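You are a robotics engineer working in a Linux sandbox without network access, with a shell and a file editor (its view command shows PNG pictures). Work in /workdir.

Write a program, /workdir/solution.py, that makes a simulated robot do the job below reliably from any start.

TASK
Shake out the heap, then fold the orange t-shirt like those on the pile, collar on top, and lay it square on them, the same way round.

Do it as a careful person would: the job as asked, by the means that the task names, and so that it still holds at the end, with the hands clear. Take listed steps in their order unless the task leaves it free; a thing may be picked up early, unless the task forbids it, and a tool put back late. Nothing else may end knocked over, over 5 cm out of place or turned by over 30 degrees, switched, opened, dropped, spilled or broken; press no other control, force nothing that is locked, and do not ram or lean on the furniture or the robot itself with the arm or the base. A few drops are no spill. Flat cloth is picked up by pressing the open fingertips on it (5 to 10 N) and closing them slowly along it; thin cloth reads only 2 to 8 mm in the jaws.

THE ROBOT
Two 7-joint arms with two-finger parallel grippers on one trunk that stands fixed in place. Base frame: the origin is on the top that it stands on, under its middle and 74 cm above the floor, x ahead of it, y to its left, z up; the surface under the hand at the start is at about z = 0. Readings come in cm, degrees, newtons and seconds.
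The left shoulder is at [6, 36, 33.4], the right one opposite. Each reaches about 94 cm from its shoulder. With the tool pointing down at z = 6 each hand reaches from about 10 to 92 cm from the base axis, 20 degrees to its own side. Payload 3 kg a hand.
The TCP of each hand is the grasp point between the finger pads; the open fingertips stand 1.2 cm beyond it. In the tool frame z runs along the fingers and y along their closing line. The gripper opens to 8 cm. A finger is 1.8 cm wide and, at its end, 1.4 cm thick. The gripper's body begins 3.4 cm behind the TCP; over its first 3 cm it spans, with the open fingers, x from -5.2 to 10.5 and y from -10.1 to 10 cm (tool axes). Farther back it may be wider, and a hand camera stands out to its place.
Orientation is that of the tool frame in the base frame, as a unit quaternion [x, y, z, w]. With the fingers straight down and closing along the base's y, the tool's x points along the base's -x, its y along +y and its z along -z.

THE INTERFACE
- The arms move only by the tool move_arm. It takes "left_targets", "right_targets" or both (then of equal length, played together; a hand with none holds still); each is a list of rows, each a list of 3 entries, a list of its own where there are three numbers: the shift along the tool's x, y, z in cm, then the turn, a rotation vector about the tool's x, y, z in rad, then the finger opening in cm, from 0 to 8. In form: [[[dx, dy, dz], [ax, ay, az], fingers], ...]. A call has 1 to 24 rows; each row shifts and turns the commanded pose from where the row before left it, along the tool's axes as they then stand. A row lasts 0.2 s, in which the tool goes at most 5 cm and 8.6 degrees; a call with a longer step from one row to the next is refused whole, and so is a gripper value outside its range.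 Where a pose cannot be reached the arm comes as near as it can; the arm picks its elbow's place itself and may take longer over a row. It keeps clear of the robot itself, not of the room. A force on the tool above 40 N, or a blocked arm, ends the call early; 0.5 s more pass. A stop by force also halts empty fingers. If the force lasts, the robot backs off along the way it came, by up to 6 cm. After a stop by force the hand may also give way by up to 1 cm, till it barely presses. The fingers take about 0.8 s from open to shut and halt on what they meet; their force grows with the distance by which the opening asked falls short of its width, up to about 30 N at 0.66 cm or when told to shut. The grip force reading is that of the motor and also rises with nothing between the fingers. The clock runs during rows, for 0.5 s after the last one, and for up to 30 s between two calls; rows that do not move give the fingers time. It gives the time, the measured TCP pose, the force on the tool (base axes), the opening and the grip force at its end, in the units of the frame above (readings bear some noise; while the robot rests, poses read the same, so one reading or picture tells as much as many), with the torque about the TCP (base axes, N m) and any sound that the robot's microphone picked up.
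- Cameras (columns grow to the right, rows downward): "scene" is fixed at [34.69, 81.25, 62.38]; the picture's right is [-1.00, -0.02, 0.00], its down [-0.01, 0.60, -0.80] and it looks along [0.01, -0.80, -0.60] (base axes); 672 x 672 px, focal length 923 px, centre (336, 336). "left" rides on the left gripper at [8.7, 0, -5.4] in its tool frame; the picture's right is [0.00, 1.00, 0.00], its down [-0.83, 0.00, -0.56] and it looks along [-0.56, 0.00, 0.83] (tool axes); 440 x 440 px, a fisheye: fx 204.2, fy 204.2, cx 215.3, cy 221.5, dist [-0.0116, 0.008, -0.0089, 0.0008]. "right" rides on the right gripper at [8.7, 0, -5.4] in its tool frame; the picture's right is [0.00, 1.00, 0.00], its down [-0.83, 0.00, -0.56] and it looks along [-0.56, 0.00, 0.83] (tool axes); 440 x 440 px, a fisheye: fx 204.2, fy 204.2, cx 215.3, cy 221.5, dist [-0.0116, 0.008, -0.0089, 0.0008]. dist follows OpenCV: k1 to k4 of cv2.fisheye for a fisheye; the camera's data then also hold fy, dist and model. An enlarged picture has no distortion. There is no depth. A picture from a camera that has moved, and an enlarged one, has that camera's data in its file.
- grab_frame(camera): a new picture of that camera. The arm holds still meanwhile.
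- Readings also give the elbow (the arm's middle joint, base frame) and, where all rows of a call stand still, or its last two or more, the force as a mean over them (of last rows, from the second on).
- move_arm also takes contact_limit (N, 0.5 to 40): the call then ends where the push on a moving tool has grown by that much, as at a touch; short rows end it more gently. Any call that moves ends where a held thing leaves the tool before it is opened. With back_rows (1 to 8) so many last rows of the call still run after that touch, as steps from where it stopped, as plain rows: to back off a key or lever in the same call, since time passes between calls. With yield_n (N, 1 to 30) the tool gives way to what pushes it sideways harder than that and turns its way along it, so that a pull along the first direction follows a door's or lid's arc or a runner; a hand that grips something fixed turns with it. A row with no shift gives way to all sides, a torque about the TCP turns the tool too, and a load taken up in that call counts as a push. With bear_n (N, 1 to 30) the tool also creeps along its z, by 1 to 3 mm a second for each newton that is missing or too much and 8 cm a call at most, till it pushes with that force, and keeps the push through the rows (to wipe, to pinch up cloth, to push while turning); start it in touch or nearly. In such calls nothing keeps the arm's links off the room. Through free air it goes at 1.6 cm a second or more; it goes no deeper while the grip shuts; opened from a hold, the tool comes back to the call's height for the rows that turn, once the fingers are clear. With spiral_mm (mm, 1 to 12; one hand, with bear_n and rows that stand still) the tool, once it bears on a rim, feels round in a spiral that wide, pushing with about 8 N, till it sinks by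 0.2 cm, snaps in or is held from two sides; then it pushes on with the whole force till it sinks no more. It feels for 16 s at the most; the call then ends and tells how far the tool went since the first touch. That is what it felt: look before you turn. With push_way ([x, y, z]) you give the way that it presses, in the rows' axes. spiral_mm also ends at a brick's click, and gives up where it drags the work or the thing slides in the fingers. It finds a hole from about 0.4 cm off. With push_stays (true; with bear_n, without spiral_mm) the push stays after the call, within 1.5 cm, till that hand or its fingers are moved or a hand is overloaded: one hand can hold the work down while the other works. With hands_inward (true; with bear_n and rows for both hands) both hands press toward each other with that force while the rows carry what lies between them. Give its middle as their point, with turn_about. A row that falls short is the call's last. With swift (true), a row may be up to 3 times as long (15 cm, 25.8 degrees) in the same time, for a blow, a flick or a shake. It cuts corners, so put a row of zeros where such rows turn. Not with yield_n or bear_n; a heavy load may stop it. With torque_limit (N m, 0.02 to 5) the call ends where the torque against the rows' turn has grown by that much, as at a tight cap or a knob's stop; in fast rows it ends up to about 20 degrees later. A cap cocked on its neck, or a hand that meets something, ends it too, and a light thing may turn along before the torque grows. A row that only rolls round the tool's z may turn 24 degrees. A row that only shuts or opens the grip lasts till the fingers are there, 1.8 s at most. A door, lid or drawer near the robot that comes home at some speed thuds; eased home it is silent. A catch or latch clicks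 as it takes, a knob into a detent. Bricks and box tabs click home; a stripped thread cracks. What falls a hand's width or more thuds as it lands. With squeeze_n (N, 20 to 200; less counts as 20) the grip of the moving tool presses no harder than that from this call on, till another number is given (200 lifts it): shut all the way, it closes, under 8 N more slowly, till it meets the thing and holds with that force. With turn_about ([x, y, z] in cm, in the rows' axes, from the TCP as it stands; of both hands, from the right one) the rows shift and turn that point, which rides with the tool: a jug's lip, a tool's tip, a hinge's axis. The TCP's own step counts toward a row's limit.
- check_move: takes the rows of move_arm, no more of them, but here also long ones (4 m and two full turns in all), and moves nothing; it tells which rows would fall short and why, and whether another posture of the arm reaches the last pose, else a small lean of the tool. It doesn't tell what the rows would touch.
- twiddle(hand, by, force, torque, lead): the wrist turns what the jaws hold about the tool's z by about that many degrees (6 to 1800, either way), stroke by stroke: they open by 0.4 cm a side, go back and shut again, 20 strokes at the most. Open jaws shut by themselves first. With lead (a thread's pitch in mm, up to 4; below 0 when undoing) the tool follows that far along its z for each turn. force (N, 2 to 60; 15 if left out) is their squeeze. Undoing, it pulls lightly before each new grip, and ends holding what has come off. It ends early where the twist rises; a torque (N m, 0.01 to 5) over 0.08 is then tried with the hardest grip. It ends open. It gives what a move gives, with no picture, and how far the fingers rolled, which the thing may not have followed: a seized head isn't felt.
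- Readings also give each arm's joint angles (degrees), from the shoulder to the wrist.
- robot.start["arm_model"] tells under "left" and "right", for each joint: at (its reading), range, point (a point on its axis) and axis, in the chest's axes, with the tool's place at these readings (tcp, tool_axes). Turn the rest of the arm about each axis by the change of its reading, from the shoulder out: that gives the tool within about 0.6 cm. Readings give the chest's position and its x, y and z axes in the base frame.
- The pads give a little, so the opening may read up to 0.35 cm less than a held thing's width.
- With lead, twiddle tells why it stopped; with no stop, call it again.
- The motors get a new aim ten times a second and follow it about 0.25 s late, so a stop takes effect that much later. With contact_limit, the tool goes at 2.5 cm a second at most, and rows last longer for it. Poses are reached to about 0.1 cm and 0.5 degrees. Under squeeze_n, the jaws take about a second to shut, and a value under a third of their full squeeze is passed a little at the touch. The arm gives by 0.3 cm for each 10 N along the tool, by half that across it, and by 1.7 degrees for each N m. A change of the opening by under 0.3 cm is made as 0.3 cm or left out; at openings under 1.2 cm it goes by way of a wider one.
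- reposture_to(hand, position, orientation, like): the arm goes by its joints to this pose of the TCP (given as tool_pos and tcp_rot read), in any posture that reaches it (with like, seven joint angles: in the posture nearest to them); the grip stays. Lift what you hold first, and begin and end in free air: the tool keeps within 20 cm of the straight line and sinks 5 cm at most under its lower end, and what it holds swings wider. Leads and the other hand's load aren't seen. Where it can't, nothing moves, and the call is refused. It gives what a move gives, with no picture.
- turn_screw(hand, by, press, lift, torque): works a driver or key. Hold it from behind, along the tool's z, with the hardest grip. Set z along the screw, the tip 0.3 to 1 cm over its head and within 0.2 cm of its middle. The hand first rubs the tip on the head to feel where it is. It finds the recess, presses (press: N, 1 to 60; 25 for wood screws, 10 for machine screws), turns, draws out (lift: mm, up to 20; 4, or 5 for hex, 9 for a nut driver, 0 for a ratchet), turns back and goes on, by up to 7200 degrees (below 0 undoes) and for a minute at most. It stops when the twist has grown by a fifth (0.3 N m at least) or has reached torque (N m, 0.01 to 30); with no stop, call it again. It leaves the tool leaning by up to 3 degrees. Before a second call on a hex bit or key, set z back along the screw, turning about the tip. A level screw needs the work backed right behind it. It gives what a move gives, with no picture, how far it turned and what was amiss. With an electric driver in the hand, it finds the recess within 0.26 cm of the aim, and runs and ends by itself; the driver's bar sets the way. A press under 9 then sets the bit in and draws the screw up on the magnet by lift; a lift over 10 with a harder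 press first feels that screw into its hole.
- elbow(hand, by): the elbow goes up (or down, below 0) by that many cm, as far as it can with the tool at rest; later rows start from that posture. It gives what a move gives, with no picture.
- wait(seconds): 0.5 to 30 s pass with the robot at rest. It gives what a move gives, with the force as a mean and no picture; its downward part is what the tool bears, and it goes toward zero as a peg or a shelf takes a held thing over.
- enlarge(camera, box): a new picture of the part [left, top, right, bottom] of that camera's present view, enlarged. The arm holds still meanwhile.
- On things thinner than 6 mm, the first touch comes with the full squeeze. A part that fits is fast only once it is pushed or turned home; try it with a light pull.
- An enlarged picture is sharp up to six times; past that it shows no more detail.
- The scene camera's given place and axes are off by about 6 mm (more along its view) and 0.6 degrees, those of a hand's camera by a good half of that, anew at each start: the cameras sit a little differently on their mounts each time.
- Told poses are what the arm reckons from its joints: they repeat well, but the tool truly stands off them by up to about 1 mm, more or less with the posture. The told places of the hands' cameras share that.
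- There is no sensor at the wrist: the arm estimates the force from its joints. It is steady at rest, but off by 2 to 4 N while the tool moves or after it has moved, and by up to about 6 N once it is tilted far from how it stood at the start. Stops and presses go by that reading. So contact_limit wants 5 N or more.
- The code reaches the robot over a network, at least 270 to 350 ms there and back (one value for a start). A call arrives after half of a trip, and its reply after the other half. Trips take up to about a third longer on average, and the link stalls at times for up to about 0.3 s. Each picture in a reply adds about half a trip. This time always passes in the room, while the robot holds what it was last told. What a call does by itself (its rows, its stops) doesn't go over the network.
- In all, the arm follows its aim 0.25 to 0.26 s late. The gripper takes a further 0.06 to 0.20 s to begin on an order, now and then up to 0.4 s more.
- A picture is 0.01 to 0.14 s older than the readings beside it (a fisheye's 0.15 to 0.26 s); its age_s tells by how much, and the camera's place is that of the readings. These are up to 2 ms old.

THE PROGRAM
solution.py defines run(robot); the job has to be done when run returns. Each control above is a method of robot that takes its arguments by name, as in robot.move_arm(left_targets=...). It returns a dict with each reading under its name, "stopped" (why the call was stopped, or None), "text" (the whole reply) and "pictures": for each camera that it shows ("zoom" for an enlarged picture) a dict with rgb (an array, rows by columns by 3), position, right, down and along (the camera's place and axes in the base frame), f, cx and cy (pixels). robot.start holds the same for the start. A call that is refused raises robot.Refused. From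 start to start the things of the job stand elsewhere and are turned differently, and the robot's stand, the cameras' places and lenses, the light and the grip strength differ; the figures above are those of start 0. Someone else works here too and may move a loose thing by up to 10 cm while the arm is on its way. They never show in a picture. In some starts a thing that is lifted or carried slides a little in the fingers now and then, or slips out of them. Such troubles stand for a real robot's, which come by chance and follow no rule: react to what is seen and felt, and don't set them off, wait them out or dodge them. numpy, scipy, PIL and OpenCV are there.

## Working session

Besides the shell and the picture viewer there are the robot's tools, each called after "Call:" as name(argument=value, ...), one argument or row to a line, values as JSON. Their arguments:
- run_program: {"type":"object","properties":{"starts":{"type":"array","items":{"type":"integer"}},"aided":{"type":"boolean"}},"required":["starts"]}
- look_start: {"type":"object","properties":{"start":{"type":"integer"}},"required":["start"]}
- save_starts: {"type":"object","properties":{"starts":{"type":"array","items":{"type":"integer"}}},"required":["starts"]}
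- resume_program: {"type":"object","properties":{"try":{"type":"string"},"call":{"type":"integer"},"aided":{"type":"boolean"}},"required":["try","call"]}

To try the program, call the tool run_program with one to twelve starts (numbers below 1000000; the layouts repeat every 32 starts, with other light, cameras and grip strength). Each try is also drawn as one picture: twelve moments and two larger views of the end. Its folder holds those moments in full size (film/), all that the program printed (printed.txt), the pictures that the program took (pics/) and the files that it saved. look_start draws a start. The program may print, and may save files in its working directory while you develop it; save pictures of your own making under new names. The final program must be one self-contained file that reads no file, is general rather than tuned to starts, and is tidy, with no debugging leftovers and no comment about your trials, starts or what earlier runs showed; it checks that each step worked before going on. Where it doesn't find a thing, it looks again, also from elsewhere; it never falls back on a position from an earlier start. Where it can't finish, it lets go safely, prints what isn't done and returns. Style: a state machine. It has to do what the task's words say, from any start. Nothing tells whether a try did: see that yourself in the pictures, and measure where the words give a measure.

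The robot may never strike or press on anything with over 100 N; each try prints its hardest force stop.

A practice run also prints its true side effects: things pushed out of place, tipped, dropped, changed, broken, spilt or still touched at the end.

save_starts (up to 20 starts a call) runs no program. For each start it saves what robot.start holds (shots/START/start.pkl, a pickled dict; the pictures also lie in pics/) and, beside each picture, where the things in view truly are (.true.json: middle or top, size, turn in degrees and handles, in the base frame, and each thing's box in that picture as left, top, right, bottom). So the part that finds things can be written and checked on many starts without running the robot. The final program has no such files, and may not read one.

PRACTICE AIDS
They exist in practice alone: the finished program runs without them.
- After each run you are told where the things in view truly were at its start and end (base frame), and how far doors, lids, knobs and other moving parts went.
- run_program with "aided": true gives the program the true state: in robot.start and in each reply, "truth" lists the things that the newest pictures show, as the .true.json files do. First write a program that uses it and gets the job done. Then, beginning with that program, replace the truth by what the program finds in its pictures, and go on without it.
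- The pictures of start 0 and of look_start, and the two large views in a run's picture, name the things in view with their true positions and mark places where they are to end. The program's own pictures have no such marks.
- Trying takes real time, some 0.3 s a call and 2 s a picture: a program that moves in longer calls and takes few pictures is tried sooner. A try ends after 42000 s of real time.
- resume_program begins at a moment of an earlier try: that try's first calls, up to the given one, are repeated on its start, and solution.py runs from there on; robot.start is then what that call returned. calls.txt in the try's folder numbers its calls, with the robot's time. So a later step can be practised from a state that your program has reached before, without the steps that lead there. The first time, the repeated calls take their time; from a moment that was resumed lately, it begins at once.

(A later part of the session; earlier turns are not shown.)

```bash
cd /workdir; cat src/c_motion.py
```

```text
# ---------------------------------------------------------------- moving

UPPER_ARM, FOREARM = 32.7, 39.3
FOREARM_KINK = 12.0     # between the forearm's own axis and the line from elbow to wrist
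WRIST_BEHIND_TCP = 20.7
WRIST_OFFSET = 8.8
# The gripper, its camera and the wrist as balls in the tool frame: x, y, z, radius. The first four lie on its axis.
HAND_BALLS = np.array(
    [(0, 0, 0, -2), (0, 0, -6.9, 3.3), (0, 0, -14, 5.2), (0, 0, -WRIST_BEHIND_TCP, 5.5), (0, 0, -25, 5)]
    + [(0, y, -6.9, 3.3) for y in (-7, -3.5, 3.5, 7)]
    + [(0, y, z, 1.2) for y in (-9.1, 9.1) for z in (-4.7, -9.2)]
    + [(8.5, 0, -5.6, 2.2), (9.7, 0, -4.8, 1.3), (5, 0, -8, 1.8), (5, 0, -13.5, 4.4)]
    + [(-3.1, 0, -5.6, 2.2), (-4.7, 0, -3.9, 0.5)], float)
# The forearm as balls: share of the way from its end to the elbow, offset toward the other arm, radius.
FOREARM_BALLS = np.array([(1, 0, 7), (0.65, 0, 6), (0.33, 5, 5), (0, 8, 5.2), (0, 0, 6)])
BALL_RADII = np.r_[HAND_BALLS[:, 3], FOREARM_BALLS[:, 2]]
# How far apart the balls of the two arms have to stay. The robot itself keeps each forearm's end off the other hand.
BALLS_APART = BALL_RADII[:, None] + BALL_RADII + 1.0
BALLS_APART[-1, :4] = BALLS_APART[:4, -1] = 17.0
# The ways the wrist may lean away from upright, in degrees toward x and toward y.
LEANS = np.array([(a, b) for a in range(-55, 56, 5) for b in range(-55, 56, 5) if np.hypot(a, b) <= 56], float)
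LEAN_CHANGE_COSTS = (cdist(LEANS, LEANS) / 9) ** 2
IMPOSSIBLE = 1000.0


def tilt(lean):
    return Rotation.from_rotvec(np.asarray(lean) @ [[0, 1, 0], [-1, 0, 0]], degrees=True).as_matrix()


def upright(yaw):
    """Tool axes for fingers pointing down; at yaw 0 they close along y, the camera toward the robot."""
    c, s = heading(yaw)
    return np.array([[-c, -s, 0], [-s, c, 0], [0, 0, -1]])


def attitude(yaw, lean):
    return tilt(lean) @ upright(yaw)


TILTS = tilt(LEANS)


def lean_allowance(axes, gap):
    """The shift that lets leaning jaws start as high as upright ones, and press their way down to the same place."""
    drop = float(np.abs(axes[2]) @ [0.9, gap / 2 + 1.4, 1.2]) - 1.2
    up = -axes[:, 2]
    return at(up[:2] * (1.2 + (0.55 + drop) / up[2]), drop)


@dataclass
class Aim:
    """Where a hand is to be. It leans as asked if there is room.

    With exact, it is about to pinch: its fingertips are to meet the cloth where those of upright jaws would.
    drift then shifts it while it closes, so that one finger moves less than the other.
    """
    place: np.ndarray
    yaw: float
    gap: float
    lean: tuple = (0.0, 0.0)
    exact: bool = False
    drift: np.ndarray = None

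    def to(self, place, **changes):
        return replace(self, place=np.asarray(place, float), **{"exact": False, **changes})

    def part_way(self, goal, share):
        return replace(goal, place=self.place + share * (goal.place - self.place),
                       yaw=self.yaw + share * (goal.yaw - self.yaw),
                       gap=self.gap + share * (goal.gap - self.gap),
                       exact=goal.exact and (self.exact or share == 1))


@dataclass
class Room:
    """What the hands have to keep clear of. Until they are seen, the bounds lie close."""
    shoulders: dict
    wall: float = 48.0
    left: float = 52.0
    right: float = -58.0
    pile: Box = None
    pots: list = field(default_factory=list)

    def clearance(self, points):
        x, y, z = np.moveaxis(points, -1, 0)
        gaps = [self.wall - x, y - self.right, np.maximum(self.left - y, z - RAILING_HEIGHT),
                np.hypot(x, y) - 5.5]
        gaps += [np.maximum(np.hypot(x - s[0], y - s[1]), z - s[2]) - 10.0 for s in self.shoulders.values()]
        gaps += [np.maximum(np.hypot(x - p[0], y - p[1]) - 6.5, z - POT_HEIGHT) for p in self.pots]
        if self.pile:
            beyond = np.abs(self.pile.local(points)) - vec(self.pile.length, self.pile.width) / 2
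            gaps.append(np.maximum(np.maximum(beyond[..., 0], beyond[..., 1]) - 1.0, z - PILE_HEIGHT))
        return reduce(np.minimum, gaps)

    def arm(self, hand, place, axes):
        """For one or many attitudes of a hand, with the elbow up: the centres of the arm's balls,
        how far the arm is stretched, and how far the wrist is bent down."""
        shoulder, fingers = self.shoulders[hand], axes[..., 2]
        wrist = place - WRIST_BEHIND_TCP * fingers
        offset = homeward = unit(square_to(fingers, shoulder - wrist))
        for _ in range(2):
            end = wrist + WRIST_OFFSET * offset
            stretch = np.linalg.norm(end - shoulder, axis=-1, keepdims=True)
            out = (end - shoulder) / stretch
            up = unit(square_to(out, vec(0, 0, 1)))
            dip = np.arccos(np.clip((FOREARM ** 2 + stretch ** 2 - UPPER_ARM ** 2) / (2 * FOREARM * stretch), -1, 1))
            to_elbow, along = (np.sin(a) * up - np.cos(a) * out for a in (dip, dip + np.radians(FOREARM_KINK)))
            slant = square_to(fingers, along)
            bend = np.sum(slant * homeward, -1, keepdims=True)
            offset = unit(slant + (np.abs(bend) - bend + 0.1) * homeward)
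        ways = np.stack([FOREARM * to_elbow, SIDE[hand] * np.cross(offset, fingers)], -2)
        balls = np.concatenate([place + HAND_BALLS[:, :3] @ np.swapaxes(axes, -1, -2),
                                (wrist + WRIST_OFFSET * offset)[..., None, :] + FOREARM_BALLS[:, :2] @ ways], -2)
        return balls, stretch[..., 0], np.degrees(np.arctan2(bend[..., 0], -np.sum(along * fingers, -1)))

    def strain(self, hand, step, other_axes=None):
        """For each lean of a hand, how bad it is at this step: too close to things, or near the arm's limits.

        While the other hand's axes are not settled, this one only goes half the way to make room for it.
        """
        aim, other, settled = step[hand], step[OTHER[hand]], other_axes is not None
        axes = TILTS @ upright(aim.yaw)
        balls, stretch, bend = self.arm(hand, aim.place, axes)
        other_balls = self.arm(OTHER[hand], other.place, other_axes if settled else attitude(other.yaw, other.lean))[0]
        apart = cdist(balls.reshape(-1, 3), other_balls).reshape(len(LEANS), *BALLS_APART.shape)
        apart = (apart - BALLS_APART).min((1, 2))
        # A pinching hand sinks a little more, but the table's height is known well.
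        height = (balls[..., 2] - BALL_RADII).min(1)
        room = np.minimum((self.clearance(balls) - BALL_RADII).min(1), 4 * (height - 1.2) if aim.exact else height - 0.4)
        room = np.minimum(room, apart) if settled else room
        wrist = aim.place - WRIST_BEHIND_TCP * axes[..., 2]
        out = (wrist - self.shoulders[hand])[:, :2]
        # The last joint's angle is read off the forearm's end as the tool sees it; the yaw tells the whole turns.
        rough = aim.yaw - bearing(out.T)
        twist = SIDE[hand] * (rough + wrapped(bearing(np.einsum("nij,ni->jn", axes, balls[:, -1] - wrist)) - rough))
        slope = np.degrees(np.abs(np.arcsin(axes[:, 2, 1]) - np.arcsin(attitude(aim.yaw, aim.lean)[2, 1])))

        def over(value, limit, scale):
            return (np.maximum(value - limit, 0) / scale) ** 2

        astray = np.linalg.norm(LEANS - aim.lean, axis=1)
        cost = ((astray / 20) ** 2 + aim.exact * (over(slope, 0, 3.0) + over(astray, 6, 6.0)) + over(-room, -1.6, 0.4)
                + over(-stretch, -28, 2.0) + over(stretch, 66.5, 0.8)
                + over(-np.linalg.norm(out, axis=1), -24, 2.5) + over(-bend, -28, 10.0)
                + over(np.abs(twist + 45), 130, 8.0) + over(-apart, -1.6, 6.0))
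        return cost + IMPOSSIBLE * ((room < 0.3) | (stretch < 22.5) | (stretch > 70.3) | (np.abs(twist + 45) > 158))

    def effort(self, steps):
        """How hard these steps would be, the hands leaning as suits them best."""
        totals = []
        for step in steps:
            axes, costs = {}, {}
            for hand in ("left", "right", "left"):
                cost = self.strain(hand, step, axes.get(OTHER[hand]))
                costs[hand], axes[hand] = cost.min(), attitude(step[hand].yaw, LEANS[cost.argmin()])
            totals.append(sum(costs.values()))
            if totals[-1] >= IMPOSSIBLE:
                break
        return max(totals) + 0.3 * np.mean(totals)


def smoothest_leans(costs, first_lean):
    """The run of leans with the least cost and change, and the worst cost on the way."""
    total = costs[0] + (np.linalg.norm(LEANS - first_lean, axis=1) / 9) ** 2
    came_from = []
    for cost in costs[1:]:
        options = LEAN_CHANGE_COSTS + total
        came_from.append(options.argmin(1))
        total = options[np.arange(len(LEANS)), came_from[-1]] + cost
    chosen = [total.argmin()]
    for back in reversed(came_from):
        chosen.insert(0, back[chosen[0]])
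    return LEANS[chosen], max(cost[k] for cost, k in zip(costs, chosen))


class Arms:
    """Moves both hands along steps given in the base frame, and takes their pictures."""

    def __init__(self, robot):
        self.robot = robot
        self.readings = start = robot.start
        chest, chest_axes = np.array(start["chest position"]), np.array(start["chest axes"])
        self.room = Room({h: chest + np.array(start["arm_model"][h]["point"][1]) @ chest_axes for h in HANDS})
        self.aims = {h: Aim(self.place(h), 0.0, 8.0) for h in HANDS}
        self.adopt_readings()
        self.mounts = {h: self.in_tool_frame(h, start["pictures"][h]) for h in HANDS}

    def place(self, hand):
        return np.array(self.readings[f"{hand}_tool_pos"])

    def axes(self, hand):
        return Rotation.from_quat(self.readings[f"{hand}_tcp_rot"]).as_matrix()

    def gap(self, hand):
        return self.readings[f"{hand}_finger_gap"]

    def lean(self, hand):
        up = -self.axes(hand)[:, 2]
        return unit(up[:2]) * np.degrees(np.arccos(np.clip(up[2], -1, 1)))

    def adopt_readings(self):
        """Takes the measured poses as the present aims."""
        for hand, aim in self.aims.items():
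            turn = attitude(aim.yaw, self.lean(hand)).T @ self.axes(hand)
            self.aims[hand] = aim.to(self.place(hand), yaw=aim.yaw - bearing(turn[:, 0]))

    def in_tool_frame(self, hand, picture):
        mount = {key: value for key, value in picture.items() if key != "rgb"}
        mount["position"] = self.axes(hand).T @ (picture["position"] - self.place(hand))
        mount.update({key: self.axes(hand).T @ picture[key] for key in ("right", "down", "along")})
        return mount

    def camera(self, hand):
        camera = dict(self.mounts[hand])
        camera.update({key: self.axes(hand) @ camera[key] for key in ("position", "right", "down", "along")})
        camera["position"] = camera["position"] + self.place(hand)
        return camera

    def picture(self, hand, places=None):
        """The hand camera's whole picture, or an enlargement that holds these places."""
        if places is not None:
            u, v = project(self.camera(hand), places)
            half = max(np.ptp(u), np.ptp(v)) / 2 + 4
            column, row = (u.min() + u.max()) / 2, (v.min() + v.max()) / 2
            box = np.round([column - half, row - half, column + half, row + half]).astype(int)
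            if box.min() >= 0 and box.max() <= 440 and half < 150:
                return self.robot.enlarge(camera=hand, box=box.tolist())["pictures"]["zoom"]
        return self.robot.grab_frame(camera=hand)["pictures"][hand]

    def track(self, steps, speed):
        """Cuts the steps into rows. A step may give a number of rows under "rows"."""
        last, rows = dict(self.aims), []
        for step in steps:
            goal = {hand: step.get(hand, last[hand]) for hand in HANDS}
            need = max(max(np.linalg.norm(goal[h].place - last[h].place) / speed,
                           abs(goal[h].yaw - last[h].yaw) / max(2 * speed, 12)) for h in HANDS)
            count = max(step.get("rows", 1), int(np.ceil(need - 1e-6)))
            rows += [{h: last[h].part_way(goal[h], (k + 1) / count) for h in HANDS} for k in range(count)]
            last = goal
        return rows

    def leans_for(self, hand, rows, other_axes):
        """One hand's tool axes for each row, and the worst cost on the way."""
        costs = [self.room.strain(hand, row, other_axes and other_axes[k]) for k, row in enumerate(rows)]
        # A hand that starts in a tight spot must still be able to leave it.
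        for row, cost in zip(rows, costs):
            if cost.min() < IMPOSSIBLE or np.linalg.norm(row[hand].place - self.place(hand)) > 6:
                break
            cost -= IMPOSSIBLE
        leans, worst = smoothest_leans(costs, self.lean(hand))
        return [attitude(row[hand].yaw, lean) for row, lean in zip(rows, leans)], worst

    def plan(self, rows, hands):
        """Tool axes for each row of the moving hands, so that they keep clear of the room and each other."""
        for order in permutations(hands):
            axes, worst = {h: [self.axes(h)] * len(rows) for h in HANDS if h not in hands}, {}
            for hand in order + order[:-1]:
                axes[hand], worst[hand] = self.leans_for(hand, rows, axes.get(OTHER[hand]))
            if max(worst.values()) < IMPOSSIBLE:
                return axes
        raise Trouble(f"the {max(worst, key=worst.get)} hand has no room for its next move")

    def move(self, steps, speed=4.6, keep_lean=False, **options):
        """Goes through the steps, each a dict of hand to Aim; speed is in cm a row."""
        hands = [hand for hand in HANDS if any(hand in step for step in steps)]
        rows = self.track(steps, speed)
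        axes = {h: [self.axes(h)] * len(rows) for h in hands} if keep_lean else self.plan(rows, hands)
        poses = {h: [(self.place(h), self.axes(h), None)] for h in hands}
        longest_turn = np.radians(25.0 if "swift" in options else 8.4)
        for k, row in enumerate(rows):
            row.update({h: row[h].to(row[h].place + lean_allowance(axes[h][k], row[h].gap))
                        for h in hands if row[h].exact})
            turns = {h: Rotation.from_matrix(poses[h][-1][1].T @ axes[h][k]).as_rotvec() for h in hands}
            parts = max(1, int(np.ceil(max(np.linalg.norm(turn) for turn in turns.values()) / longest_turn)))
            for hand in hands:
                place, start_axes, _ = poses[hand][-1]
                poses[hand] += [(place + share * (row[hand].place - place),
                                 start_axes @ Rotation.from_rotvec(share * turns[hand]).as_matrix(), row[hand].gap)
                                for share in np.arange(1, parts + 1) / parts]
        self.aims.update({hand: rows[-1][hand] for hand in hands})
        self.send(poses, options)
        short = max(np.linalg.norm(self.place(h) - self.aims[h].place) for h in hands)
        if "bear_n" in options or short > 1.5:
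            self.adopt_readings()
        if short > 2.5 and "bear_n" not in options:
            raise Trouble("a hand did not get to its place")

    def send(self, poses, options):
        count = len(next(iter(poses.values()))) - 1
        for part in np.array_split(np.arange(count), -(-count // 24)):
            targets = {f"{hand}_targets": [
                [(run[k][1].T @ (run[k + 1][0] - run[k][0])).tolist(),
                 Rotation.from_matrix(run[k][1].T @ run[k + 1][1]).as_rotvec().tolist(), float(run[k + 1][2])]
                for k in part] for hand, run in poses.items()}
            try:
                self.readings = self.robot.move_arm(**targets, **options)
                reason = self.readings["stopped"]
            except self.robot.Refused as refusal:
                reason = str(refusal)
            if reason:
                self.adopt_readings()
                raise Trouble(reason)

    def upper_arm_roll(self, hand):
        return abs(self.readings[f"{hand}_joint angles"][2])

    def raise_elbows(self):
        """Brings an arm that has wandered into a twisted posture back, its elbow up."""
        for hand in HANDS:
            shoulder = self.room.shoulders[hand]
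            axis = unit(self.room.arm(hand, self.place(hand), self.axes(hand))[0][-1] - shoulder)
            spoke = square_to(axis, np.array(self.readings[f"{hand}_elbow"]) - shoulder)
            sunk = np.linalg.norm(spoke) * np.sqrt(1 - axis[2] ** 2) - spoke[2]
            inward = SIDE[hand] * spoke[:2] @ left_of(axis) < 0
            joints, roll = np.array(self.readings[f"{hand}_joint angles"]), self.upper_arm_roll(hand)
            elbow_swing = UPPER_ARM * abs(heading(joints[1])[1]) * (1 - heading(roll / 2)[0])
            with suppress(self.robot.Refused):
                if roll > 25 and elbow_swing < 4 and self.place(hand)[2] > 30:
                    joints[[0, 1, 2, 4]] = -SIDE[hand] * bearing(axis), joints[1] * np.sign(90 - roll), 0, 0
                    self.readings = self.robot.reposture_to(hand=hand, position=self.place(hand).tolist(),
                                                            orientation=self.readings[f"{hand}_tcp_rot"],
                                                            like=joints.tolist())
                elif sunk > (0.3 if inward else 1.3):
                    self.readings = self.robot.elbow(hand=hand, by=float(max(sunk, 1.0)))

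    def pinch(self, grips, force=7.0):
        """Comes down open on the cloth, presses, and closes along it. Gives the thickness in each pair of jaws."""
        self.move([{**{h: grip.to(grip.place + [0, 0, height], exact=height < 2) for h, grip in grips.items()},
                    "rows": rows} for height, rows in ((4.5, 1), (1.4, 1), (0, 2))])
        # What an arm reads while it still hovers counts toward the press without being one, and so does a lean.
        ups = {hand: -self.axes(hand)[:, 2] for hand in grips}
        force = max(float((force + np.clip(up @ self.readings[f"{hand}_contact_force"] - 1, 0, 2.5)) / up[2])
                    for hand, up in ups.items())
        self.move([{**{h: self.aims[h].to(self.place(h)) for h in grips}, "rows": 3}], keep_lean=True, bear_n=force)
        pressed = {h: self.aims[h] for h in grips}
        closing = [{h: replace(aim, gap=0.0) for h, aim in pressed.items()}]
        if all(grip.drift is not None for grip in grips.values()):
            closing = [{**{h: aim.to(aim.place + at(share * grips[h].drift, rise), gap=aim.gap * (1 - share))
                           for h, aim in pressed.items()}, "rows": rows}
                       for share, rise, rows in ((0.7, 0, 4), (1, 0.5, 2))]
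        try:
            self.move([{**pressed, "rows": 2}, *closing], keep_lean=True, bear_n=force)
        except Trouble:
            if max(self.gap(hand) for hand in grips) > 1.3:
                raise
        return {hand: self.gap(hand) for hand in grips}
```

```bash
cd /workdir; sed -n 1,330p src/d_task.py
```

```text
# ---------------------------------------------------------------- the job

PRESS_HEIGHT = 2.3
EDGE_BITE = 1.0         # how far inside an edge the open jaws are centred
EDGE_DRIFT = 1.6        # their shift while closing, which keeps the finger on the cloth still
END_BITE = 4.8          # how much of a thick pack's end is gathered between the jaws
HEM_MARGIN = 1.7        # how far above the hem the shirt's sides are taken to spread it
HEM_ROOM = 9.0          # what jaws that close along the shirt need between its hem and the wall
SPLAY = 25.0            # how far the wrists of two hands side by side lean apart
STRETCH, HANG_SWIVEL, COMB, COMB_SIDE = 0.4, 0, 0, 0
PILE_RIM = 0.7          # the lower shirts stand out of the top one by this much
TIME_FOR_FRESH_STARTS = 650.0
TIME_LIMIT = 1000.0


def closing_along(way):
    """The yaw at which the fingers close along this direction."""
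    return bearing(way) - 90


def turns_of(yaws):
    """Every way round that the hands can be turned with their fingers closing along the same lines."""
    choices = [[wrapped(yaw, 180) + half_turn for half_turn in (-180, 0, 180)] for yaw in yaws.values()]
    return [dict(zip(yaws, choice)) for choice in product(*choices)]


def pair(x, y, z, span, yaws):
    """A step with the closed hands side by side, span apart."""
    return {h: Aim(vec(x, y + SIDE[h] * span / 2, z), yaws[h], 0.0) for h in HANDS}


def arc(starts, ends, count, rise=0.75):
    """Steps that swing held cloth over a fold line, from the start aims to the end aims."""
    steps = []
    for angle in np.pi * np.arange(1, count + 1) / count:
        step = {}
        for hand, end in ends.items():
            chord = end.place - starts[hand].place
            place = starts[hand].place + chord * (1 - np.cos(angle)) / 2
            step[hand] = end.to(place + [0, 0, rise * np.linalg.norm(chord) / 2 * np.sin(angle)])
        steps.append(step)
    return steps


class Job:
    """The state machine: each state is a method that returns the next state's name.

    Every state that handles the shirt is followed by one that looks at the outcome and chooses the next.
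    """
    LOOKING_STATES = ("survey", "inspect", "inspect_sides", "inspect_packet", "check")

    def __init__(self, robot):
        self.arms = Arms(robot)
        self.room = self.arms.room
        self.table_colours = {hand: PlanView(robot.start["pictures"][hand], 0, (22, 48, -10, 50)).table_colour
                              for hand in HANDS}
        self.start_picture = robot.start["pictures"]["right"]
        self.shirt_near = vec(38, 28)
        self.shirt = self.ends = self.hem = self.spread = self.packet = self.handle = self.side = None
        self.strip_length = 0.0
        self.history = []       # the steps carried out since the shirt was last hung up by one corner
        self.trail = []         # the way that the hands have come with the cloth
        self.last_look = "survey"
        self.troubles = 0
        self.left_to_do = "the shirt is not shaken out, folded or laid on the pile"

    # ------------------------------------------------------------ looking

    def view(self, hand, picture, height, box=None):
        box = box or (2, self.room.wall - 0.5, self.room.right + 0.5, self.room.left - 0.5)
        return PlanView(picture, height, box, self.table_colours[hand])

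    def lookout(self, over):
        return Aim(vec(np.clip(over[0] + 4, 34, self.room.wall - 13), over[1], 38), 0.0, 8.0, (10.0, 0.0))

    def out_of_the_way(self, hand, ys):
        """Where a hand waits while the other one works at these distances to the left."""
        y = SIDE[hand] * max(np.max(SIDE[hand] * np.asarray(ys)) + 29, 20)
        return self.lookout((32, np.clip(y, self.room.right + 14, self.room.left - 4)))

    def go_look(self, hand, over):
        """Takes one camera over a place, and the other hand out of its way."""
        y = np.clip(over[1], self.room.right + 16, self.room.left - 14)
        goal = {hand: self.lookout((over[0], y)), OTHER[hand]: self.out_of_the_way(OTHER[hand], y)}
        if any(np.linalg.norm(goal[h].place - self.arms.place(h)) > 3 or abs(self.arms.aims[h].yaw) > 5
               for h in HANDS):
            self.travel(goal)

    def travel(self, goal):
        """Moves empty hands through the air; when their ways cross, one after the other."""
        self.arms.raise_elbows()
        here = self.arms.aims
        clear = {h: here[h].to(at(here[h].place, max(here[h].place[2], 13))) for h in HANDS}
        over = {h: aim.to(at(aim.place, max(aim.place[2], 13))) for h, aim in goal.items()}
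        routes = [[clear, over]]
        routes += [[clear, {first: over[first]}, over] for first in HANDS]
        routes += [[clear, {first: over[first].to(over[first].place + [0, 14 * SIDE[first], 8])},
                    {OTHER[first]: over[OTHER[first]]}, over] for first in HANDS]
        least = self.room.effort([clear, over])
        efforts = []
        for route in routes:
            efforts.append(self.room.effort(self.arms.track(route, 8.0)[1:]))
            if efforts[-1] < least + 6:
                break
        self.arms.move(routes[int(np.argmin(efforts))])
        self.arms.raise_elbows()

    def orange_things(self, hand, picture, height):
        view = self.view(hand, picture, height)
        shapes = view.blobs(view.orange() | view.yellow(), 60)
        return [shape for shape in shapes
                if shape.area > 220 or all(np.linalg.norm(shape.centre - pot) > 9 for pot in self.room.pots)]

    def find_shirt(self, height=0.6):
        """The shirt's outline, seen from straight above."""
        places = [self.shirt_near, vec(36, 30), vec(36, 0), vec(36, -32), vec(56, 10)]
        centred = False
        while places:
            over = places.pop(0)
            hand = "left" if over[1] > -12 else "right"
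            self.go_look(hand, over)
            shapes = self.orange_things(hand, self.arms.picture(hand), height)
            if not shapes:
                continue
            self.shirt_near = shapes[0].centre
            if not centred and np.linalg.norm(self.lookout(self.shirt_near).place - self.arms.place(hand)) > 7:
                places.insert(0, self.shirt_near)
                centred = True
                continue
            rim = shapes[0].outline[::8]
            rim = rim + 2.5 * (rim - self.shirt_near) / np.linalg.norm(rim - self.shirt_near, axis=1)[:, None]
            picture = self.arms.picture(hand, np.c_[rim, np.full(len(rim), height)])
            self.shirt = (self.orange_things(hand, picture, height) or shapes)[0]
            return self.shirt
        raise Trouble("the orange shirt is nowhere to be seen")

    def find_pile(self):
        """Measures the pile and notes the pots beside it."""
        known = [self.room.pile.centre] if self.room.pile else []
        for over in known + [vec(34, -32), vec(50, -40), vec(30, -15), vec(36, 20)]:
            hand = "right" if over[1] < 10 else "left"
            self.go_look(hand, over)
            picture = self.arms.picture(hand)
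            pile = find_pile(self.view(hand, picture, PILE_HEIGHT - 0.2))
            if pile:
                self.room.pile = pile
                tops = self.view(hand, picture, POT_HEIGHT - 2)
                self.room.pots = [shape.centre for shape in tops.blobs(tops.orange(), 50)
                                  if shape.area < 220 and shape.centre[1] < pile.centre[1]]
                return pile
        raise Trouble("the pile is nowhere to be seen")

    def pile_edge(self, near=0.0, far=200.0):
        """How far to the left the pile reaches between these distances from the robot."""
        pile = self.room.pile
        side = np.array([pile.place(a * pile.length, b * pile.width)
                         for a in np.linspace(-0.52, 0.52, 15) for b in np.linspace(-0.5, 0.56, 9)])
        return max(side[(side[:, 0] > near) & (side[:, 0] < far), 1], default=-60.0)

    def off_the_pile(self, place, way):
        """The first place along this way where open fingers have room beside the pile, unless it lies on it."""
        pile = self.room.pile
        places = [place + step * way for step in range(5)]
        return next((p for p in places if pile.covers(p) or pile.excess(p) > 4), places[-1])

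    def fold_line(self, down):
        """How far from the middle the sides are folded. The lower half is a little narrower, to stay hidden."""
        return (self.room.pile.width + PILE_RIM) / 2 - np.interp(down, [CUFF_DOWN, SHIRT_LENGTH], [0, 0.8])

    def room_at_the_hem(self):
        return self.room.wall - self.spread.place(self.spread.length, 0)[0]

    def lowest_grip(self, margin):
        """How far down the shirt its sides are taken: above a turned-back hem, and this far from the wall."""
        length = self.spread.length
        return min(length - max(2.5, (SHIRT_LENGTH - length) / 2), self.room.wall - margin - self.spread.top[0])

    def edge(self, side, ideal, first, last):
        """Of the points between first and last that lie about farthest out on a side, the one nearest to ideal.

        All are distances down from the collar; the point comes as its distances down and out.
        """
        outline = self.shirt.outline
        down, aside = self.spread.local(outline)
        aside = np.where((down > first) & (down < last), SIDE[side] * aside, -100)
        by_the_pile = np.array([self.room.pile.excess(point) < 3.5 for point in outline])
        index = np.argmin(np.abs(down - ideal) - 0.5 * aside + 100 * (aside < aside.max() - 3) + 20 * by_the_pile)
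        return down[index], aside[index]

    def overhangs(self, side):
        """Where to take the hem's part and the sleeve's part of a side, if they lie well beyond the fold line."""
        lowest = self.lowest_grip(5.0)
        points = [self.edge(side, lowest, ARMPIT_DOWN + 3, lowest + 0.3), self.edge(side, CUFF_DOWN, 0, ARMPIT_DOWN)]
        return [(down, aside) for down, aside in points if aside > self.fold_line(down) + 2.0]

    def end_grips(self, middle, way, span, height, lean):
        """Grips, still without a yaw, for the end of a thick pack that faces this way.

        One finger of each hand stands on the pack and stays there; the other one comes from beyond its end.
        """
        across = leftward(left_of(way))
        ahead, aside = ((self.shirt.outline - middle) @ np.stack([way, across], 1)).T
        ends = {h: ahead[np.argmax(ahead - 20 * np.maximum(np.abs(aside - SIDE[h] * span / 2) - 0.9, 0))] for h in HANDS}
        anchor = min(ends.values()) - END_BITE
        gaps = {h: min(ends[h] + 1.1 - anchor, 8.0) for h in HANDS}
        return {h: Aim(at(middle + (anchor + gaps[h] / 2) * way + SIDE[h] * span / 2 * across, height), 0.0, gaps[h],
                       tuple(SPLAY * SIDE[h] * across + lean * way), True, (0.4 - gaps[h] / 2) * way) for h in HANDS}

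    # ------------------------------------------------------------ handling

    def with_idle_hand(self, plan):
        """A plan (a list of steps) completed by a waiting place for the hand that it doesn't use."""
        idle = {OTHER[h]: self.out_of_the_way(OTHER[h], [step[h].place[1] for step in plan])
                for h in plan[0] if OTHER[h] not in plan[0]}
        return [{**step, **idle} for step in plan]

    def easiest(self, plans, drawbacks=None):
        """The plan that strains the arms least; after trouble, the runners-up get their turn."""
        efforts = np.array([self.room.effort(self.with_idle_hand(plan)) for plan in plans])
        if not plans or efforts.min() >= IMPOSSIBLE:
            raise Trouble("the hands have no room to take the shirt there")
        efforts += [sum(abs(aim.yaw) for aim in plan[0].values()) / 200 for plan in plans]
        efforts += drawbacks or 0
        good = [index for index in np.argsort(efforts) if efforts[index] < efforts.min() + 10 + 20 * self.troubles]
        return plans[good[self.troubles % len(good)]]

    def take(self, plan, least=0.0, force=7.0):
        """Pinches the cloth at a plan's first step, and makes sure that every hand has some.

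        At the first go, it has to be at least that thick.
        """
        for hand in plan[0]:
            if self.arms.upper_arm_roll(hand) > 70:
                # There the upper arm stands upright, and can roll back without a swing of the elbow.
                self.go_look(hand, (32, -7 * SIDE[hand]))
        self.travel(self.with_idle_hand(plan)[0])
        if min(self.arms.pinch(plan[0], force).values()) < max(0.08, least * (not self.troubles)):
            raise Trouble("a pinch caught too little cloth")
        self.trail = [{h: self.arms.aims[h].to(self.arms.place(h) + [0, 0, 1]) for h in plan[0]}]

    def carry(self, steps, slack=1.5, **options):
        """Moves with the cloth held, to within slack of the last step, and makes sure that it is still held."""
        hands = list(self.trail[0])
        self.trail += [{h: step[h] for h in hands} for step in steps]
        try:
            self.arms.move(steps, **options)
        except Trouble:
            if any(np.linalg.norm(self.arms.place(h) - steps[-1][h].place) > slack for h in hands):
                raise
        if any(self.arms.gap(hand) < 0.05 for hand in hands):
            raise Trouble("the cloth slipped out of the fingers")

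    def let_go(self, hands, opening=3.0, stroke=(0, 0)):
        """Opens the hands, strokes the cloth that they held flat, draws the fingers out, and lifts them."""
        arms, self.trail = self.arms, []
        with suppress(Trouble):
            arms.move([{**{h: arms.aims[h].to(arms.place(h) - back * arms.axes(h)[:, 2] + share * at(stroke, 0),
                                              gap=opening) for h in hands}, "rows": rows}
                       for back, share, rows in ((0.2, 0, 3), (0.7, 0.2, 1), (0.7, 1, 2), (3, 1, 1))], keep_lean=True)
        if any(arms.gap(hand) < opening / 2 for hand in hands):
            arms.move([{h: arms.aims[h].to(arms.place(h), gap=opening) for h in hands}], keep_lean=True)
        with suppress(Trouble):
            arms.move([{h: arms.aims[h].to(arms.place(h) + [0, 0, 6], lean=tuple(arms.lean(h))) for h in hands}])

    def shake(self):
        held = {hand: self.arms.aims[hand] for hand in self.trail[0]}
        jerks = [{h: aim.to(aim.place - [0, 0, dip]) for h, aim in held.items()} for dip in (9, 9, 0, 0) * 2]
        self.arms.move(jerks, speed=12.0, keep_lean=True, swift=True)

    def start_afresh(self, handle):
        """Has the shirt hung up again by the corner near this place."""
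        self.handle = handle
        self.left_to_do = "the shirt is not folded or laid on the pile"
        return "hang"

    # ------------------------------------------------------------ states: shaking out

    def survey(self):
        """Finds the walls, the table's edge and the pile."""
        self.arms.move([{h: aim.to(at(aim.place, 38)) for h, aim in self.arms.aims.items()}], keep_lean=True)
        x, y, _ = self.start_picture["position"]
        self.room.wall = table_end(self.view("right", self.start_picture, 0, (x - 5, 110, y - 15, y + 15)),
                                   0, 1) or self.room.wall
        self.go_look("right", (32, -30))
        left, right = (self.arms.picture(hand) for hand in HANDS)
        self.room.wall = table_end(self.view("right", right, 0, (25, 110, -22, 8)), 0, 1) or self.room.wall
        self.room.left = table_end(self.view("left", left, 0, (16, 45, 20, 100)), 1, 1) or self.room.left
        self.room.right = -100.0
        beyond_pile = self.find_pile().corners()[:, 1].min() - 3
        self.room.right = table_end(self.view("right", right, 0, (14, 45, -100, beyond_pile)), 1, -1) or -60.0
        shapes = self.orange_things("left", left, 3.0)
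        if shapes:
            self.shirt_near = shapes[0].centre
        return "inspect"

    def inspect(self):
        """Looks how the shirt lies, and chooses what brings it nearer to lying open."""
        shirt = self.find_shirt()
        if not self.history:
            return "hang"
        self.hem = next((hem for hem in find_hems(shirt) if hem.error < 5.0 and hem.up[0] < -0.5), None)
        if self.hem and self.history[-1] != "hang":
            return "spread_out"
        self.ends = far_ends(shirt) if self.history[-1] == "hang" else next_ends(shirt)
        if np.linalg.norm(self.ends[0] - self.ends[1]) > 30 and self.history.count("shake_open") < 4:
            return "shake_open"
        return self.start_afresh(far_ends(shirt)[0])

    def hang(self):
        """Lifts the shirt by one corner, shakes it, and draws it out along the table."""
        x, end = min(38.0, self.room.wall - 19), max(-18.0, self.pile_edge(20, 48) + 7)
        corners = flaps(self.shirt)
        if self.handle is not None:
            corners.sort(key=lambda flap: np.linalg.norm(flap[0] - self.handle))
        plans, drawbacks = [], []
        for rank, (corner, along, inward) in enumerate(corners[:3]):
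            grip = corner + 2.3 * along + 1.3 * inward
            height = PRESS_HEIGHT + 1.0 * bool(self.history) + PILE_HEIGHT * self.room.pile.covers(grip)
            above = np.maximum(grip + 8 * unit(self.shirt.centre - corner), [32, -100])
            turn = wrapped(90 - bearing(self.shirt.centre - corner))
            for hand, share in product(HANDS, (1, 0)):
                for yaws in turns_of({hand: closing_along(along)}):
                    first, last = yaws[hand], yaws[hand] + share * turn
                    plans.append([{hand: Aim(at(grip, height), first, 3.0, tuple(-15 * inward), exact=True)},
                                  {hand: Aim(at(grip, 22), first, 0.0)}, {hand: Aim(at(above, 55), last, 0.0)},
                                  {hand: Aim(vec(x, end + 36, 57), last, 0.0)}, {hand: Aim(vec(x, end, 3), last, 0.0)}])
                    drawbacks.append(30 * rank + 6 * (1 - share))
        plan = self.easiest(plans, drawbacks)
        hanging, drawn_out = plan[-2:]
```

```bash
cd /workdir; sed -n 331,700p src/d_task.py
```

```text
        self.take(plan)
        self.history, self.handle = [], None
        self.carry(plan[1:-1])
        self.shake()
        self.carry([{h: aim.to(aim.place + [0, 2, -12]) for h, aim in hanging.items()},
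                    {h: aim.to(aim.place + [0, 2, 6]) for h, aim in drawn_out.items()}, drawn_out])
        self.let_go(drawn_out)
        self.shirt_near = vec(x, end + 22)
        return "inspect"

    def shake_open(self):
        """Holds the shirt up by two ends, shakes it open, and lays it down with its lower end to the wall."""
        ends = dict(zip(HANDS, self.ends))
        inward = {h: self.shirt.inward(ends[h]) for h in HANDS}
        grips = {h: self.off_the_pile(ends[h] + 2.4 * inward[h], inward[h]) for h in HANDS}
        # Close to the wall, there is room only for the gripper's narrow side.
        closing = {h: bearing(inward[h]) if grips[h][0] < self.room.wall - 9.5 else 0.0 for h in HANDS}
        span = min(np.linalg.norm(grips["left"] - grips["right"]) + 0.5, SLEEVE_SPAN - 3)
        turns = {h: wrapped(-SIDE[h] * 90 - bearing(inward[h])) for h in HANDS}
        y = max(0.0, self.pile_edge() + 22)
        far = min(54.0, self.room.wall - 11)

        def plan_for(yaws, share, near):
            after = {h: yaws[h] + share * turns[h] for h in HANDS}
            lay = [(far - 5, 50), (far, 35), (near, max(near + 33 - far, 7)), (near, 7)]
            return ([{h: Aim(at(grips[h], PRESS_HEIGHT), yaws[h], 4.0, exact=True) for h in HANDS}]
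                    + [pair(x, y, z, span, after) for x, z in lay])

        choices = list(product(turns_of(closing), (1, 0.4), (0, 3, 6)))
        plan = self.easiest([plan_for(yaws, share, max(far - 24, 22) + more) for yaws, share, more in choices],
                            [20 * (1 - share) + 3 * more for _, share, more in choices])
        self.take(plan)
        self.carry([{h: aim.to(at(aim.place, 20), gap=0.0) for h, aim in plan[0].items()}, plan[1]])
        self.shake()
        self.carry(plan[2:])
        self.let_go(HANDS)
        self.shirt_near = vec(far - 14, y)
        return "inspect"

    def spread_out(self):
        """Shakes the shirt by its sides at the hem, and spreads it back up with the collar toward the robot."""
        hem, outline = self.hem, self.shirt.outline
        outward = {h: SIDE[h] * leftward(left_of(hem.up)) for h in HANDS}
        grips = {}
        for hand in HANDS:
            beside = hem.middle + HEM_MARGIN * hem.up + (hem.width / 2 + 1) * outward[hand]
            grips[hand] = outline[np.argmin(np.linalg.norm(outline - beside, axis=1))] - EDGE_BITE * outward[hand]
        span = np.linalg.norm(grips["left"] - grips["right"]) - 2 * EDGE_DRIFT + STRETCH
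        turn = wrapped(90 - bearing(outward["left"]))
        hang = hem.length - HEM_MARGIN - 1.8
        far = min(np.clip(self.room.wall - HEM_ROOM - 3.5, 50.5, 60), self.room.wall - 4.3)

        def plan_for(yaws, near):
            laid = {h: yaws[h] + turn for h in HANDS}
            hanging = {h: laid[h] - SIDE[h] * HANG_SWIVEL for h in HANDS}
            y = max(0.0, self.pile_edge() + 20, self.pile_edge(near + 8, near + 32) + 27)
            # The collar touches down at near and stays there, unless there is room to draw the shirt farther.
            swing = [(max(29 - near, 12), 13), (3, 4), (0, 2), (5, -2.5), (13, -9)]
            return ([{h: Aim(at(grips[h], PRESS_HEIGHT), yaws[h], 3.5, exact=True, drift=-EDGE_DRIFT * outward[h])
                      for h in HANDS}]
                    + [pair(near + x, y, hang + z, span, hanging) for x, z in swing]
                    + [pair(far, y, 3.0, span, laid), pair(far, y, 2.6, span, laid)])

        choices = list(product(turns_of(dict.fromkeys(HANDS, closing_along(outward["left"]))), (0, 1.5, 3, 5, 8)))
        plan = self.easiest([plan_for(yaws, max(7.0, far - hang - 7) + more) for yaws, more in choices],
                            [5 * more for _, more in choices])
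        self.take(plan)
        self.carry([{h: aim.to(at(self.arms.place(h)[:2] + 6 * hem.up, 22), gap=0.0,
                               yaw=(aim.yaw + plan[1][h].yaw) / 2) for h, aim in plan[0].items()}, plan[1]])
        self.shake()
        self.carry([plan[2], {**plan[3], "rows": 3}, {**plan[3], "rows": 2}], slack=6.0, speed=3.5)
        self.carry(plan[4:], speed=9.5, swift=True)
        self.let_go(HANDS)
        self.spread = Spread(np.mean([plan[-1][h].place[:2] for h in HANDS], 0) - [hang, 0], vec(1, 0))
        self.shirt_near = self.spread.place(SHIRT_LENGTH / 2, 0)
        self.left_to_do = "the shirt is not folded or laid on the pile"
        return "inspect_sides"

    # ------------------------------------------------------------ states: folding

    def inspect_sides(self):
        """Looks at the shirt lying back up, and chooses whether to lay it anew or what to fold."""
        since_laid = list(takewhile(lambda step: step != "spread_out", self.history[::-1]))
        folds = {side: since_laid.count(f"fold_side {side}") for side in HANDS}
        shirt = self.find_shirt(0.6 + 0.15 * sum(map(bool, folds.values())))
        reach = {side: self.fold_line(SHIRT_LENGTH) if folds[side] else SHIRT_HALF_WIDTH - 0.5 for side in HANDS}
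        self.spread = spread = fit_spread(shirt, self.spread, (reach["left"] - reach["right"]) / 2)
        self.shirt_near = spread.place(spread.length / 2, 0)
        if find_sun(shirt) is not None and not since_laid:
            return self.start_afresh(spread.place(CUFF_DOWN, CUFF_ASIDE))
        if spread.length < 30 or abs(bearing(spread.down)) > 20 or self.troubles > 3:
            return self.start_afresh(spread.place(CUFF_DOWN, -CUFF_ASIDE))
        askew = not spread.collar_shows or abs(bearing(spread.down)) > 9
        if askew and not since_laid and self.history.count("spread_out") < 3:
            length = min(spread.length, self.room.wall - 3 - spread.top[0])
            self.hem = Hem(spread.place(length, 0), -spread.down, 2 * SHIRT_HALF_WIDTH, length=max(length, 41))
            return "spread_out"
        if "draw_in" not in since_laid:
            self.strip_length = spread.length
            for self.side in HANDS:
                if self.overhangs(self.side) and folds[self.side] < 3:
                    return "fold_side"
        return "draw_in" if self.room_at_the_hem() < HEM_ROOM and since_laid.count("draw_in") < 3 else "fold_hem"

    def fold_side(self):
        """Folds what lies beyond one side's fold line onto the back, one hand at the hem and one at the cuff."""
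        spread, way = self.spread, SIDE[self.side]

        def plan_for(points, yaws):
            grips, ends = {}, {}
            for hand, (down, aside) in points.items():
                # Part of the flap goes into the roll of the fold.
                line = self.fold_line(down)
                end = line - max((0.88 - 0.03 * way) * (aside - EDGE_BITE - EDGE_DRIFT - line), 2.6)
                grips[hand] = Aim(at(spread.place(down, way * (aside - EDGE_BITE)), PRESS_HEIGHT), yaws[hand], 3.5,
                                  exact=True, drift=-EDGE_DRIFT * way * left_of(spread.down))
                ends[hand] = Aim(at(spread.place(down, way * end), 2.8 - 0.2 * way), yaws[hand], 0.0)
            return [grips] + arc(grips, ends, 2)

        points = self.overhangs(self.side)
        choices = [(hands, yaws) for hands in [("left",), ("right",), *permutations(HANDS)][:2 * len(points)]
                   for yaws in turns_of(dict.fromkeys(hands, bearing(spread.down)))]
        plan = self.easiest([plan_for(dict(zip(hands, points)), yaws) for hands, yaws in choices],
                            [20 * (len(points) - len(hands)) for hands, _ in choices])
        self.take(plan)
        self.carry(arc(self.arms.aims, plan[-1], 8))
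        self.let_go(plan[0], stroke=-COMB_SIDE * way * left_of(spread.down))
        return "inspect_sides"

    def draw_in(self):
        """Draws the strip's end away from the wall by its sides. That leaves a wave in it, and room behind the hem."""
        spread, shift = self.spread, HEM_ROOM + 2.2 - self.room_at_the_hem()

        def plan_for(skew, down, yaws):
            """The jaws close askew, since the two grippers have no room in line."""
            grips, ends = {}, {}
            for hand in HANDS:
                drift = -SIDE[hand] * left_of(heading(bearing(spread.down) + skew))
                edge = self.edge(hand, down, down - 1, down + 1)[1]
                place = spread.place(down - drift @ spread.down, SIDE[hand] * (edge - 0.9))
                grips[hand] = Aim(at(place, 2.7), yaws[hand], 5.0, (0, 15 * SIDE[hand]), True, drift)
                ends[hand] = grips[hand].to(at(place + drift - shift * spread.down, 3.2), gap=0.0)
            return [grips] + arc(grips, ends, 2)

        lowest = min(spread.length - 8, self.room.wall - 11 - spread.top[0])
        choices = [(skew, lowest - less, yaws) for skew, less in product((-42, 42, -28, 28), (0, 2))
                   for yaws in turns_of(dict.fromkeys(HANDS, bearing(spread.down) + skew))]
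        plan = self.easiest([plan_for(*choice) for choice in choices], [2 * (lowest - down) for _, down, _ in choices])
        self.take(plan, force=8.0)
        self.carry(arc(self.arms.aims, plan[-1], 6), speed=3.0)
        self.let_go(HANDS)
        return "inspect_sides"

    def fold_hem(self):
        """Takes the strip by its end, and folds its lower half up over the back."""
        spread, pile = self.spread, self.room.pile
        low, wave = spread.length - END_BITE, max(self.strip_length - spread.length, 0)
        edges = [self.edge(h, low, low - 1, low + 1)[1] for h in HANDS]
        span = np.clip(sum(edges) - 4.6, 11.5, 13)
        end = self.end_grips(spread.place(low, (edges[0] - edges[1]) / 2), spread.down, span, 2.7, 0)
        taken = np.mean([spread.local(grip.place[:2] + grip.drift)[0] for grip in end.values()]) + wave

        def plan_for(yaws):
            grips = {h: replace(grip, yaw=yaws[h]) for h, grip in end.items()}
            ends = {h: Aim(at(spread.place(2 * pile.length + 5.6 - taken, SIDE[h] * (span / 2 + 0.4)), 4.8), yaws[h], 0.0,
                           tuple(SPLAY * SIDE[h] * left_of(spread.down) + 15 * spread.down)) for h in HANDS}
            return [grips] + arc(grips, ends, 2)

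        plan = self.easiest([plan_for(yaws) for yaws in turns_of(dict.fromkeys(HANDS, closing_along(spread.down)))])
        self.take(plan, least=0.2, force=8.0)
        # The hands rise until a wave in the strip is taken up, and then follow the same arc as without one.
        taut = {h: aim.to(aim.place + at(wave * spread.down, 0)) for h, aim in self.arms.aims.items()}
        self.carry([step for step in arc(taut, plan[-1], 14) if step["left"].place[0] < self.arms.place("left")[0]],
                   speed=4.0)
        self.let_go(HANDS)
        self.shirt_near = spread.place(pile.length / 2, 0)
        self.left_to_do = "the shirt is folded but not laid on the pile"
        return "inspect_packet"

    # ------------------------------------------------------------ states: laying it on the pile

    def inspect_packet(self):
        """Measures the pile once more, and the folded shirt lying face down."""
        with suppress(Trouble):
            self.find_pile()
        pile, shirt = self.room.pile, self.find_shirt(1.3)
        self.packet = packet = box_around(shirt, -self.spread.down)
        if pile.covers(packet.centre):
            return "check"
        if packet.length > 30 and self.history.count("fold_hem") < 3:
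            return "inspect_sides"
        if (abs(packet.length - pile.length - PILE_RIM) < 3.5 and abs(packet.width - pile.width) < 4
                and packet.excess(shirt.outline) < 4 and self.troubles <= 3):
            return "stack"
        return self.start_afresh(packet.place(packet.length / 2, packet.width / 2))

    def stack(self):
        """Lifts the folded shirt by its fold, and lays it on the pile collar first, which turns its front up."""
        packet, pile = self.packet, self.room.pile
        floor = PILE_HEIGHT * pile.covers(packet.centre)
        span, hang = np.clip(packet.width - 4.8, 12, 13.5), packet.length - 0.5
        across = leftward(left_of(packet.forward))
        fold = self.end_grips(packet.centre, -packet.forward, span, floor + 2.8, 5 if floor else 10)
        turn = wrapped(bearing(pile.forward) - bearing(packet.forward), 180)

        def over_pile(ahead, z, yaws):
            places = {h: pile.place(ahead - pile.length / 2, SIDE[h] * (span / 2 + 0.4)) for h in HANDS}
            reach = np.linalg.norm(places["left"] - self.room.shoulders["left"][:2])
            cramped = max(places["left"][0] - self.room.wall + 8, places["right"][0] - self.room.wall + 8,
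                          1.3 * (reach - 88), 0)
            return {h: Aim(at(places[h] - cramped * pile.forward, PILE_HEIGHT + z), yaws[h] + turn, 0.0,
                           tuple(SPLAY * SIDE[h] * left_of(pile.forward))) for h in HANDS}

        def plan_for(yaws, early):
            grips = {h: replace(grip, yaw=yaws[h]) for h, grip in fold.items()}
            lift = [{h: aim.to(at(aim.place[:2] + aim.drift + back * packet.forward + 0.4 * SIDE[h] * across, z),
                               gap=0.0, lean=tuple(SPLAY * SIDE[h] * across)) for h, aim in grips.items()}
                    for back, z in ((1.5, floor + 10), (6.5, floor + 19), (3.5, PILE_HEIGHT + hang + 3))]
            lay = [(hang + 2.5, hang + 3), (hang + 1.5, hang + 0.3), (hang - 2.5, hang - 2.2), (hang - 9, hang - 9),
                   (6.2 + early, 5.6 + early), (3.4 + early, 3.2 + early)]
            return [grips] + lift + [over_pile(ahead, z, yaws) for ahead, z in lay]

        choices = list(product(turns_of(dict.fromkeys(HANDS, closing_along(packet.forward))), (0, 1.3, 2.6, 4)))
        plan = self.easiest([plan_for(*choice) for choice in choices], [5 * early for _, early in choices])
        self.take(plan, least=0.5, force=9.0)
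        self.carry(plan[1:5], speed=4.0)
        self.carry(plan[5:], slack=4.0, speed=3.0)
        self.shirt_near, self.last_look = pile.centre, "check"
        self.let_go(HANDS, 3.5, -COMB * pile.forward)
        return "check"

    def check(self):
        """Compares the laid shirt with the pile under it."""
        pile = self.room.pile
        shirt = self.find_shirt(PILE_HEIGHT + 1.8)
        self.packet = laid = box_around(shirt, pile.forward)
        sizes = vec(laid.length - pile.length, laid.width - pile.width) - PILE_RIM
        edges = np.abs(pile.local(laid.centre)) + np.abs(sizes) / 2
        askew = abs(wrapped(bearing(laid.forward) - bearing(pile.forward)))
        # The print lies at its place only if the front is smooth and the collar is neither bent down nor aside.
        sun = find_sun(shirt)
        smooth = sun is not None and np.abs(laid.local(sun) - [laid.length / 2 - SUN_DOWN, 0]).max() < 1.6
        neat = smooth and np.abs(sizes).max() < 1.9 and laid.excess(shirt.outline) < 1.5
        if neat and edges.max() < 2.0 and askew < 8:
            self.left_to_do = None
            return "done"
        self.left_to_do = "the shirt does not lie neat and square on the pile"
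        if neat and self.history.count("stack") < 3:
            return "stack"
        if self.arms.readings["time_s"] > TIME_FOR_FRESH_STARTS:
            return "done"
        return self.start_afresh(laid.place(laid.length / 2, -laid.width / 2))

    # ------------------------------------------------------------ states: trouble

    def recover(self):
        """Takes whatever is still held back the way it came, lets go, and has the shirt looked at again."""
        trail, self.trail = self.trail, []
        if trail and any(self.arms.gap(hand) > 0.05 for hand in trail[0]):
            reached = np.argmin([sum(np.linalg.norm(aim.place - self.arms.place(h)) for h, aim in step.items())
                                 for step in trail])
            self.arms.move(trail[max(reached - 1, 0)::-1])
        busy = [hand for hand in HANDS if self.arms.gap(hand) < 2.5 or self.arms.place(hand)[2] < 10]
        if busy:
            with suppress(Trouble):
                self.arms.move([{h: self.arms.aims[h].to(self.arms.place(h) + [0, 0, 1]) for h in busy}], keep_lean=True)
            self.let_go(busy)
        return self.last_look

    def give_up(self):
        """Opens the hands where they are and lifts them clear."""
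        for hand in HANDS:
            with suppress(Trouble):
                self.let_go([hand])
        return "done"

    def run(self, state="survey"):
        while state != "done":
            if state in self.LOOKING_STATES:
                self.last_look = state
                if self.troubles > 12 or (self.arms.readings["time_s"] > TIME_LIMIT and state != "check"):
                    state = "give_up"
            try:
                following = getattr(self, state)()
                if state not in self.LOOKING_STATES and state != "recover":
                    self.history.append(f"{state} {self.side}" if state == "fold_side" else state)
                    self.troubles = 0
            except Trouble as trouble:
                print(f"{state}: {trouble}")
                self.troubles += 1
                following = "recover" if self.troubles <= 14 else "give_up"
            state = following
        print(f"Not done: {self.left_to_do}." if self.left_to_do else "The shirt lies folded on the pile.")


def run(robot):
    Job(robot).run()
```

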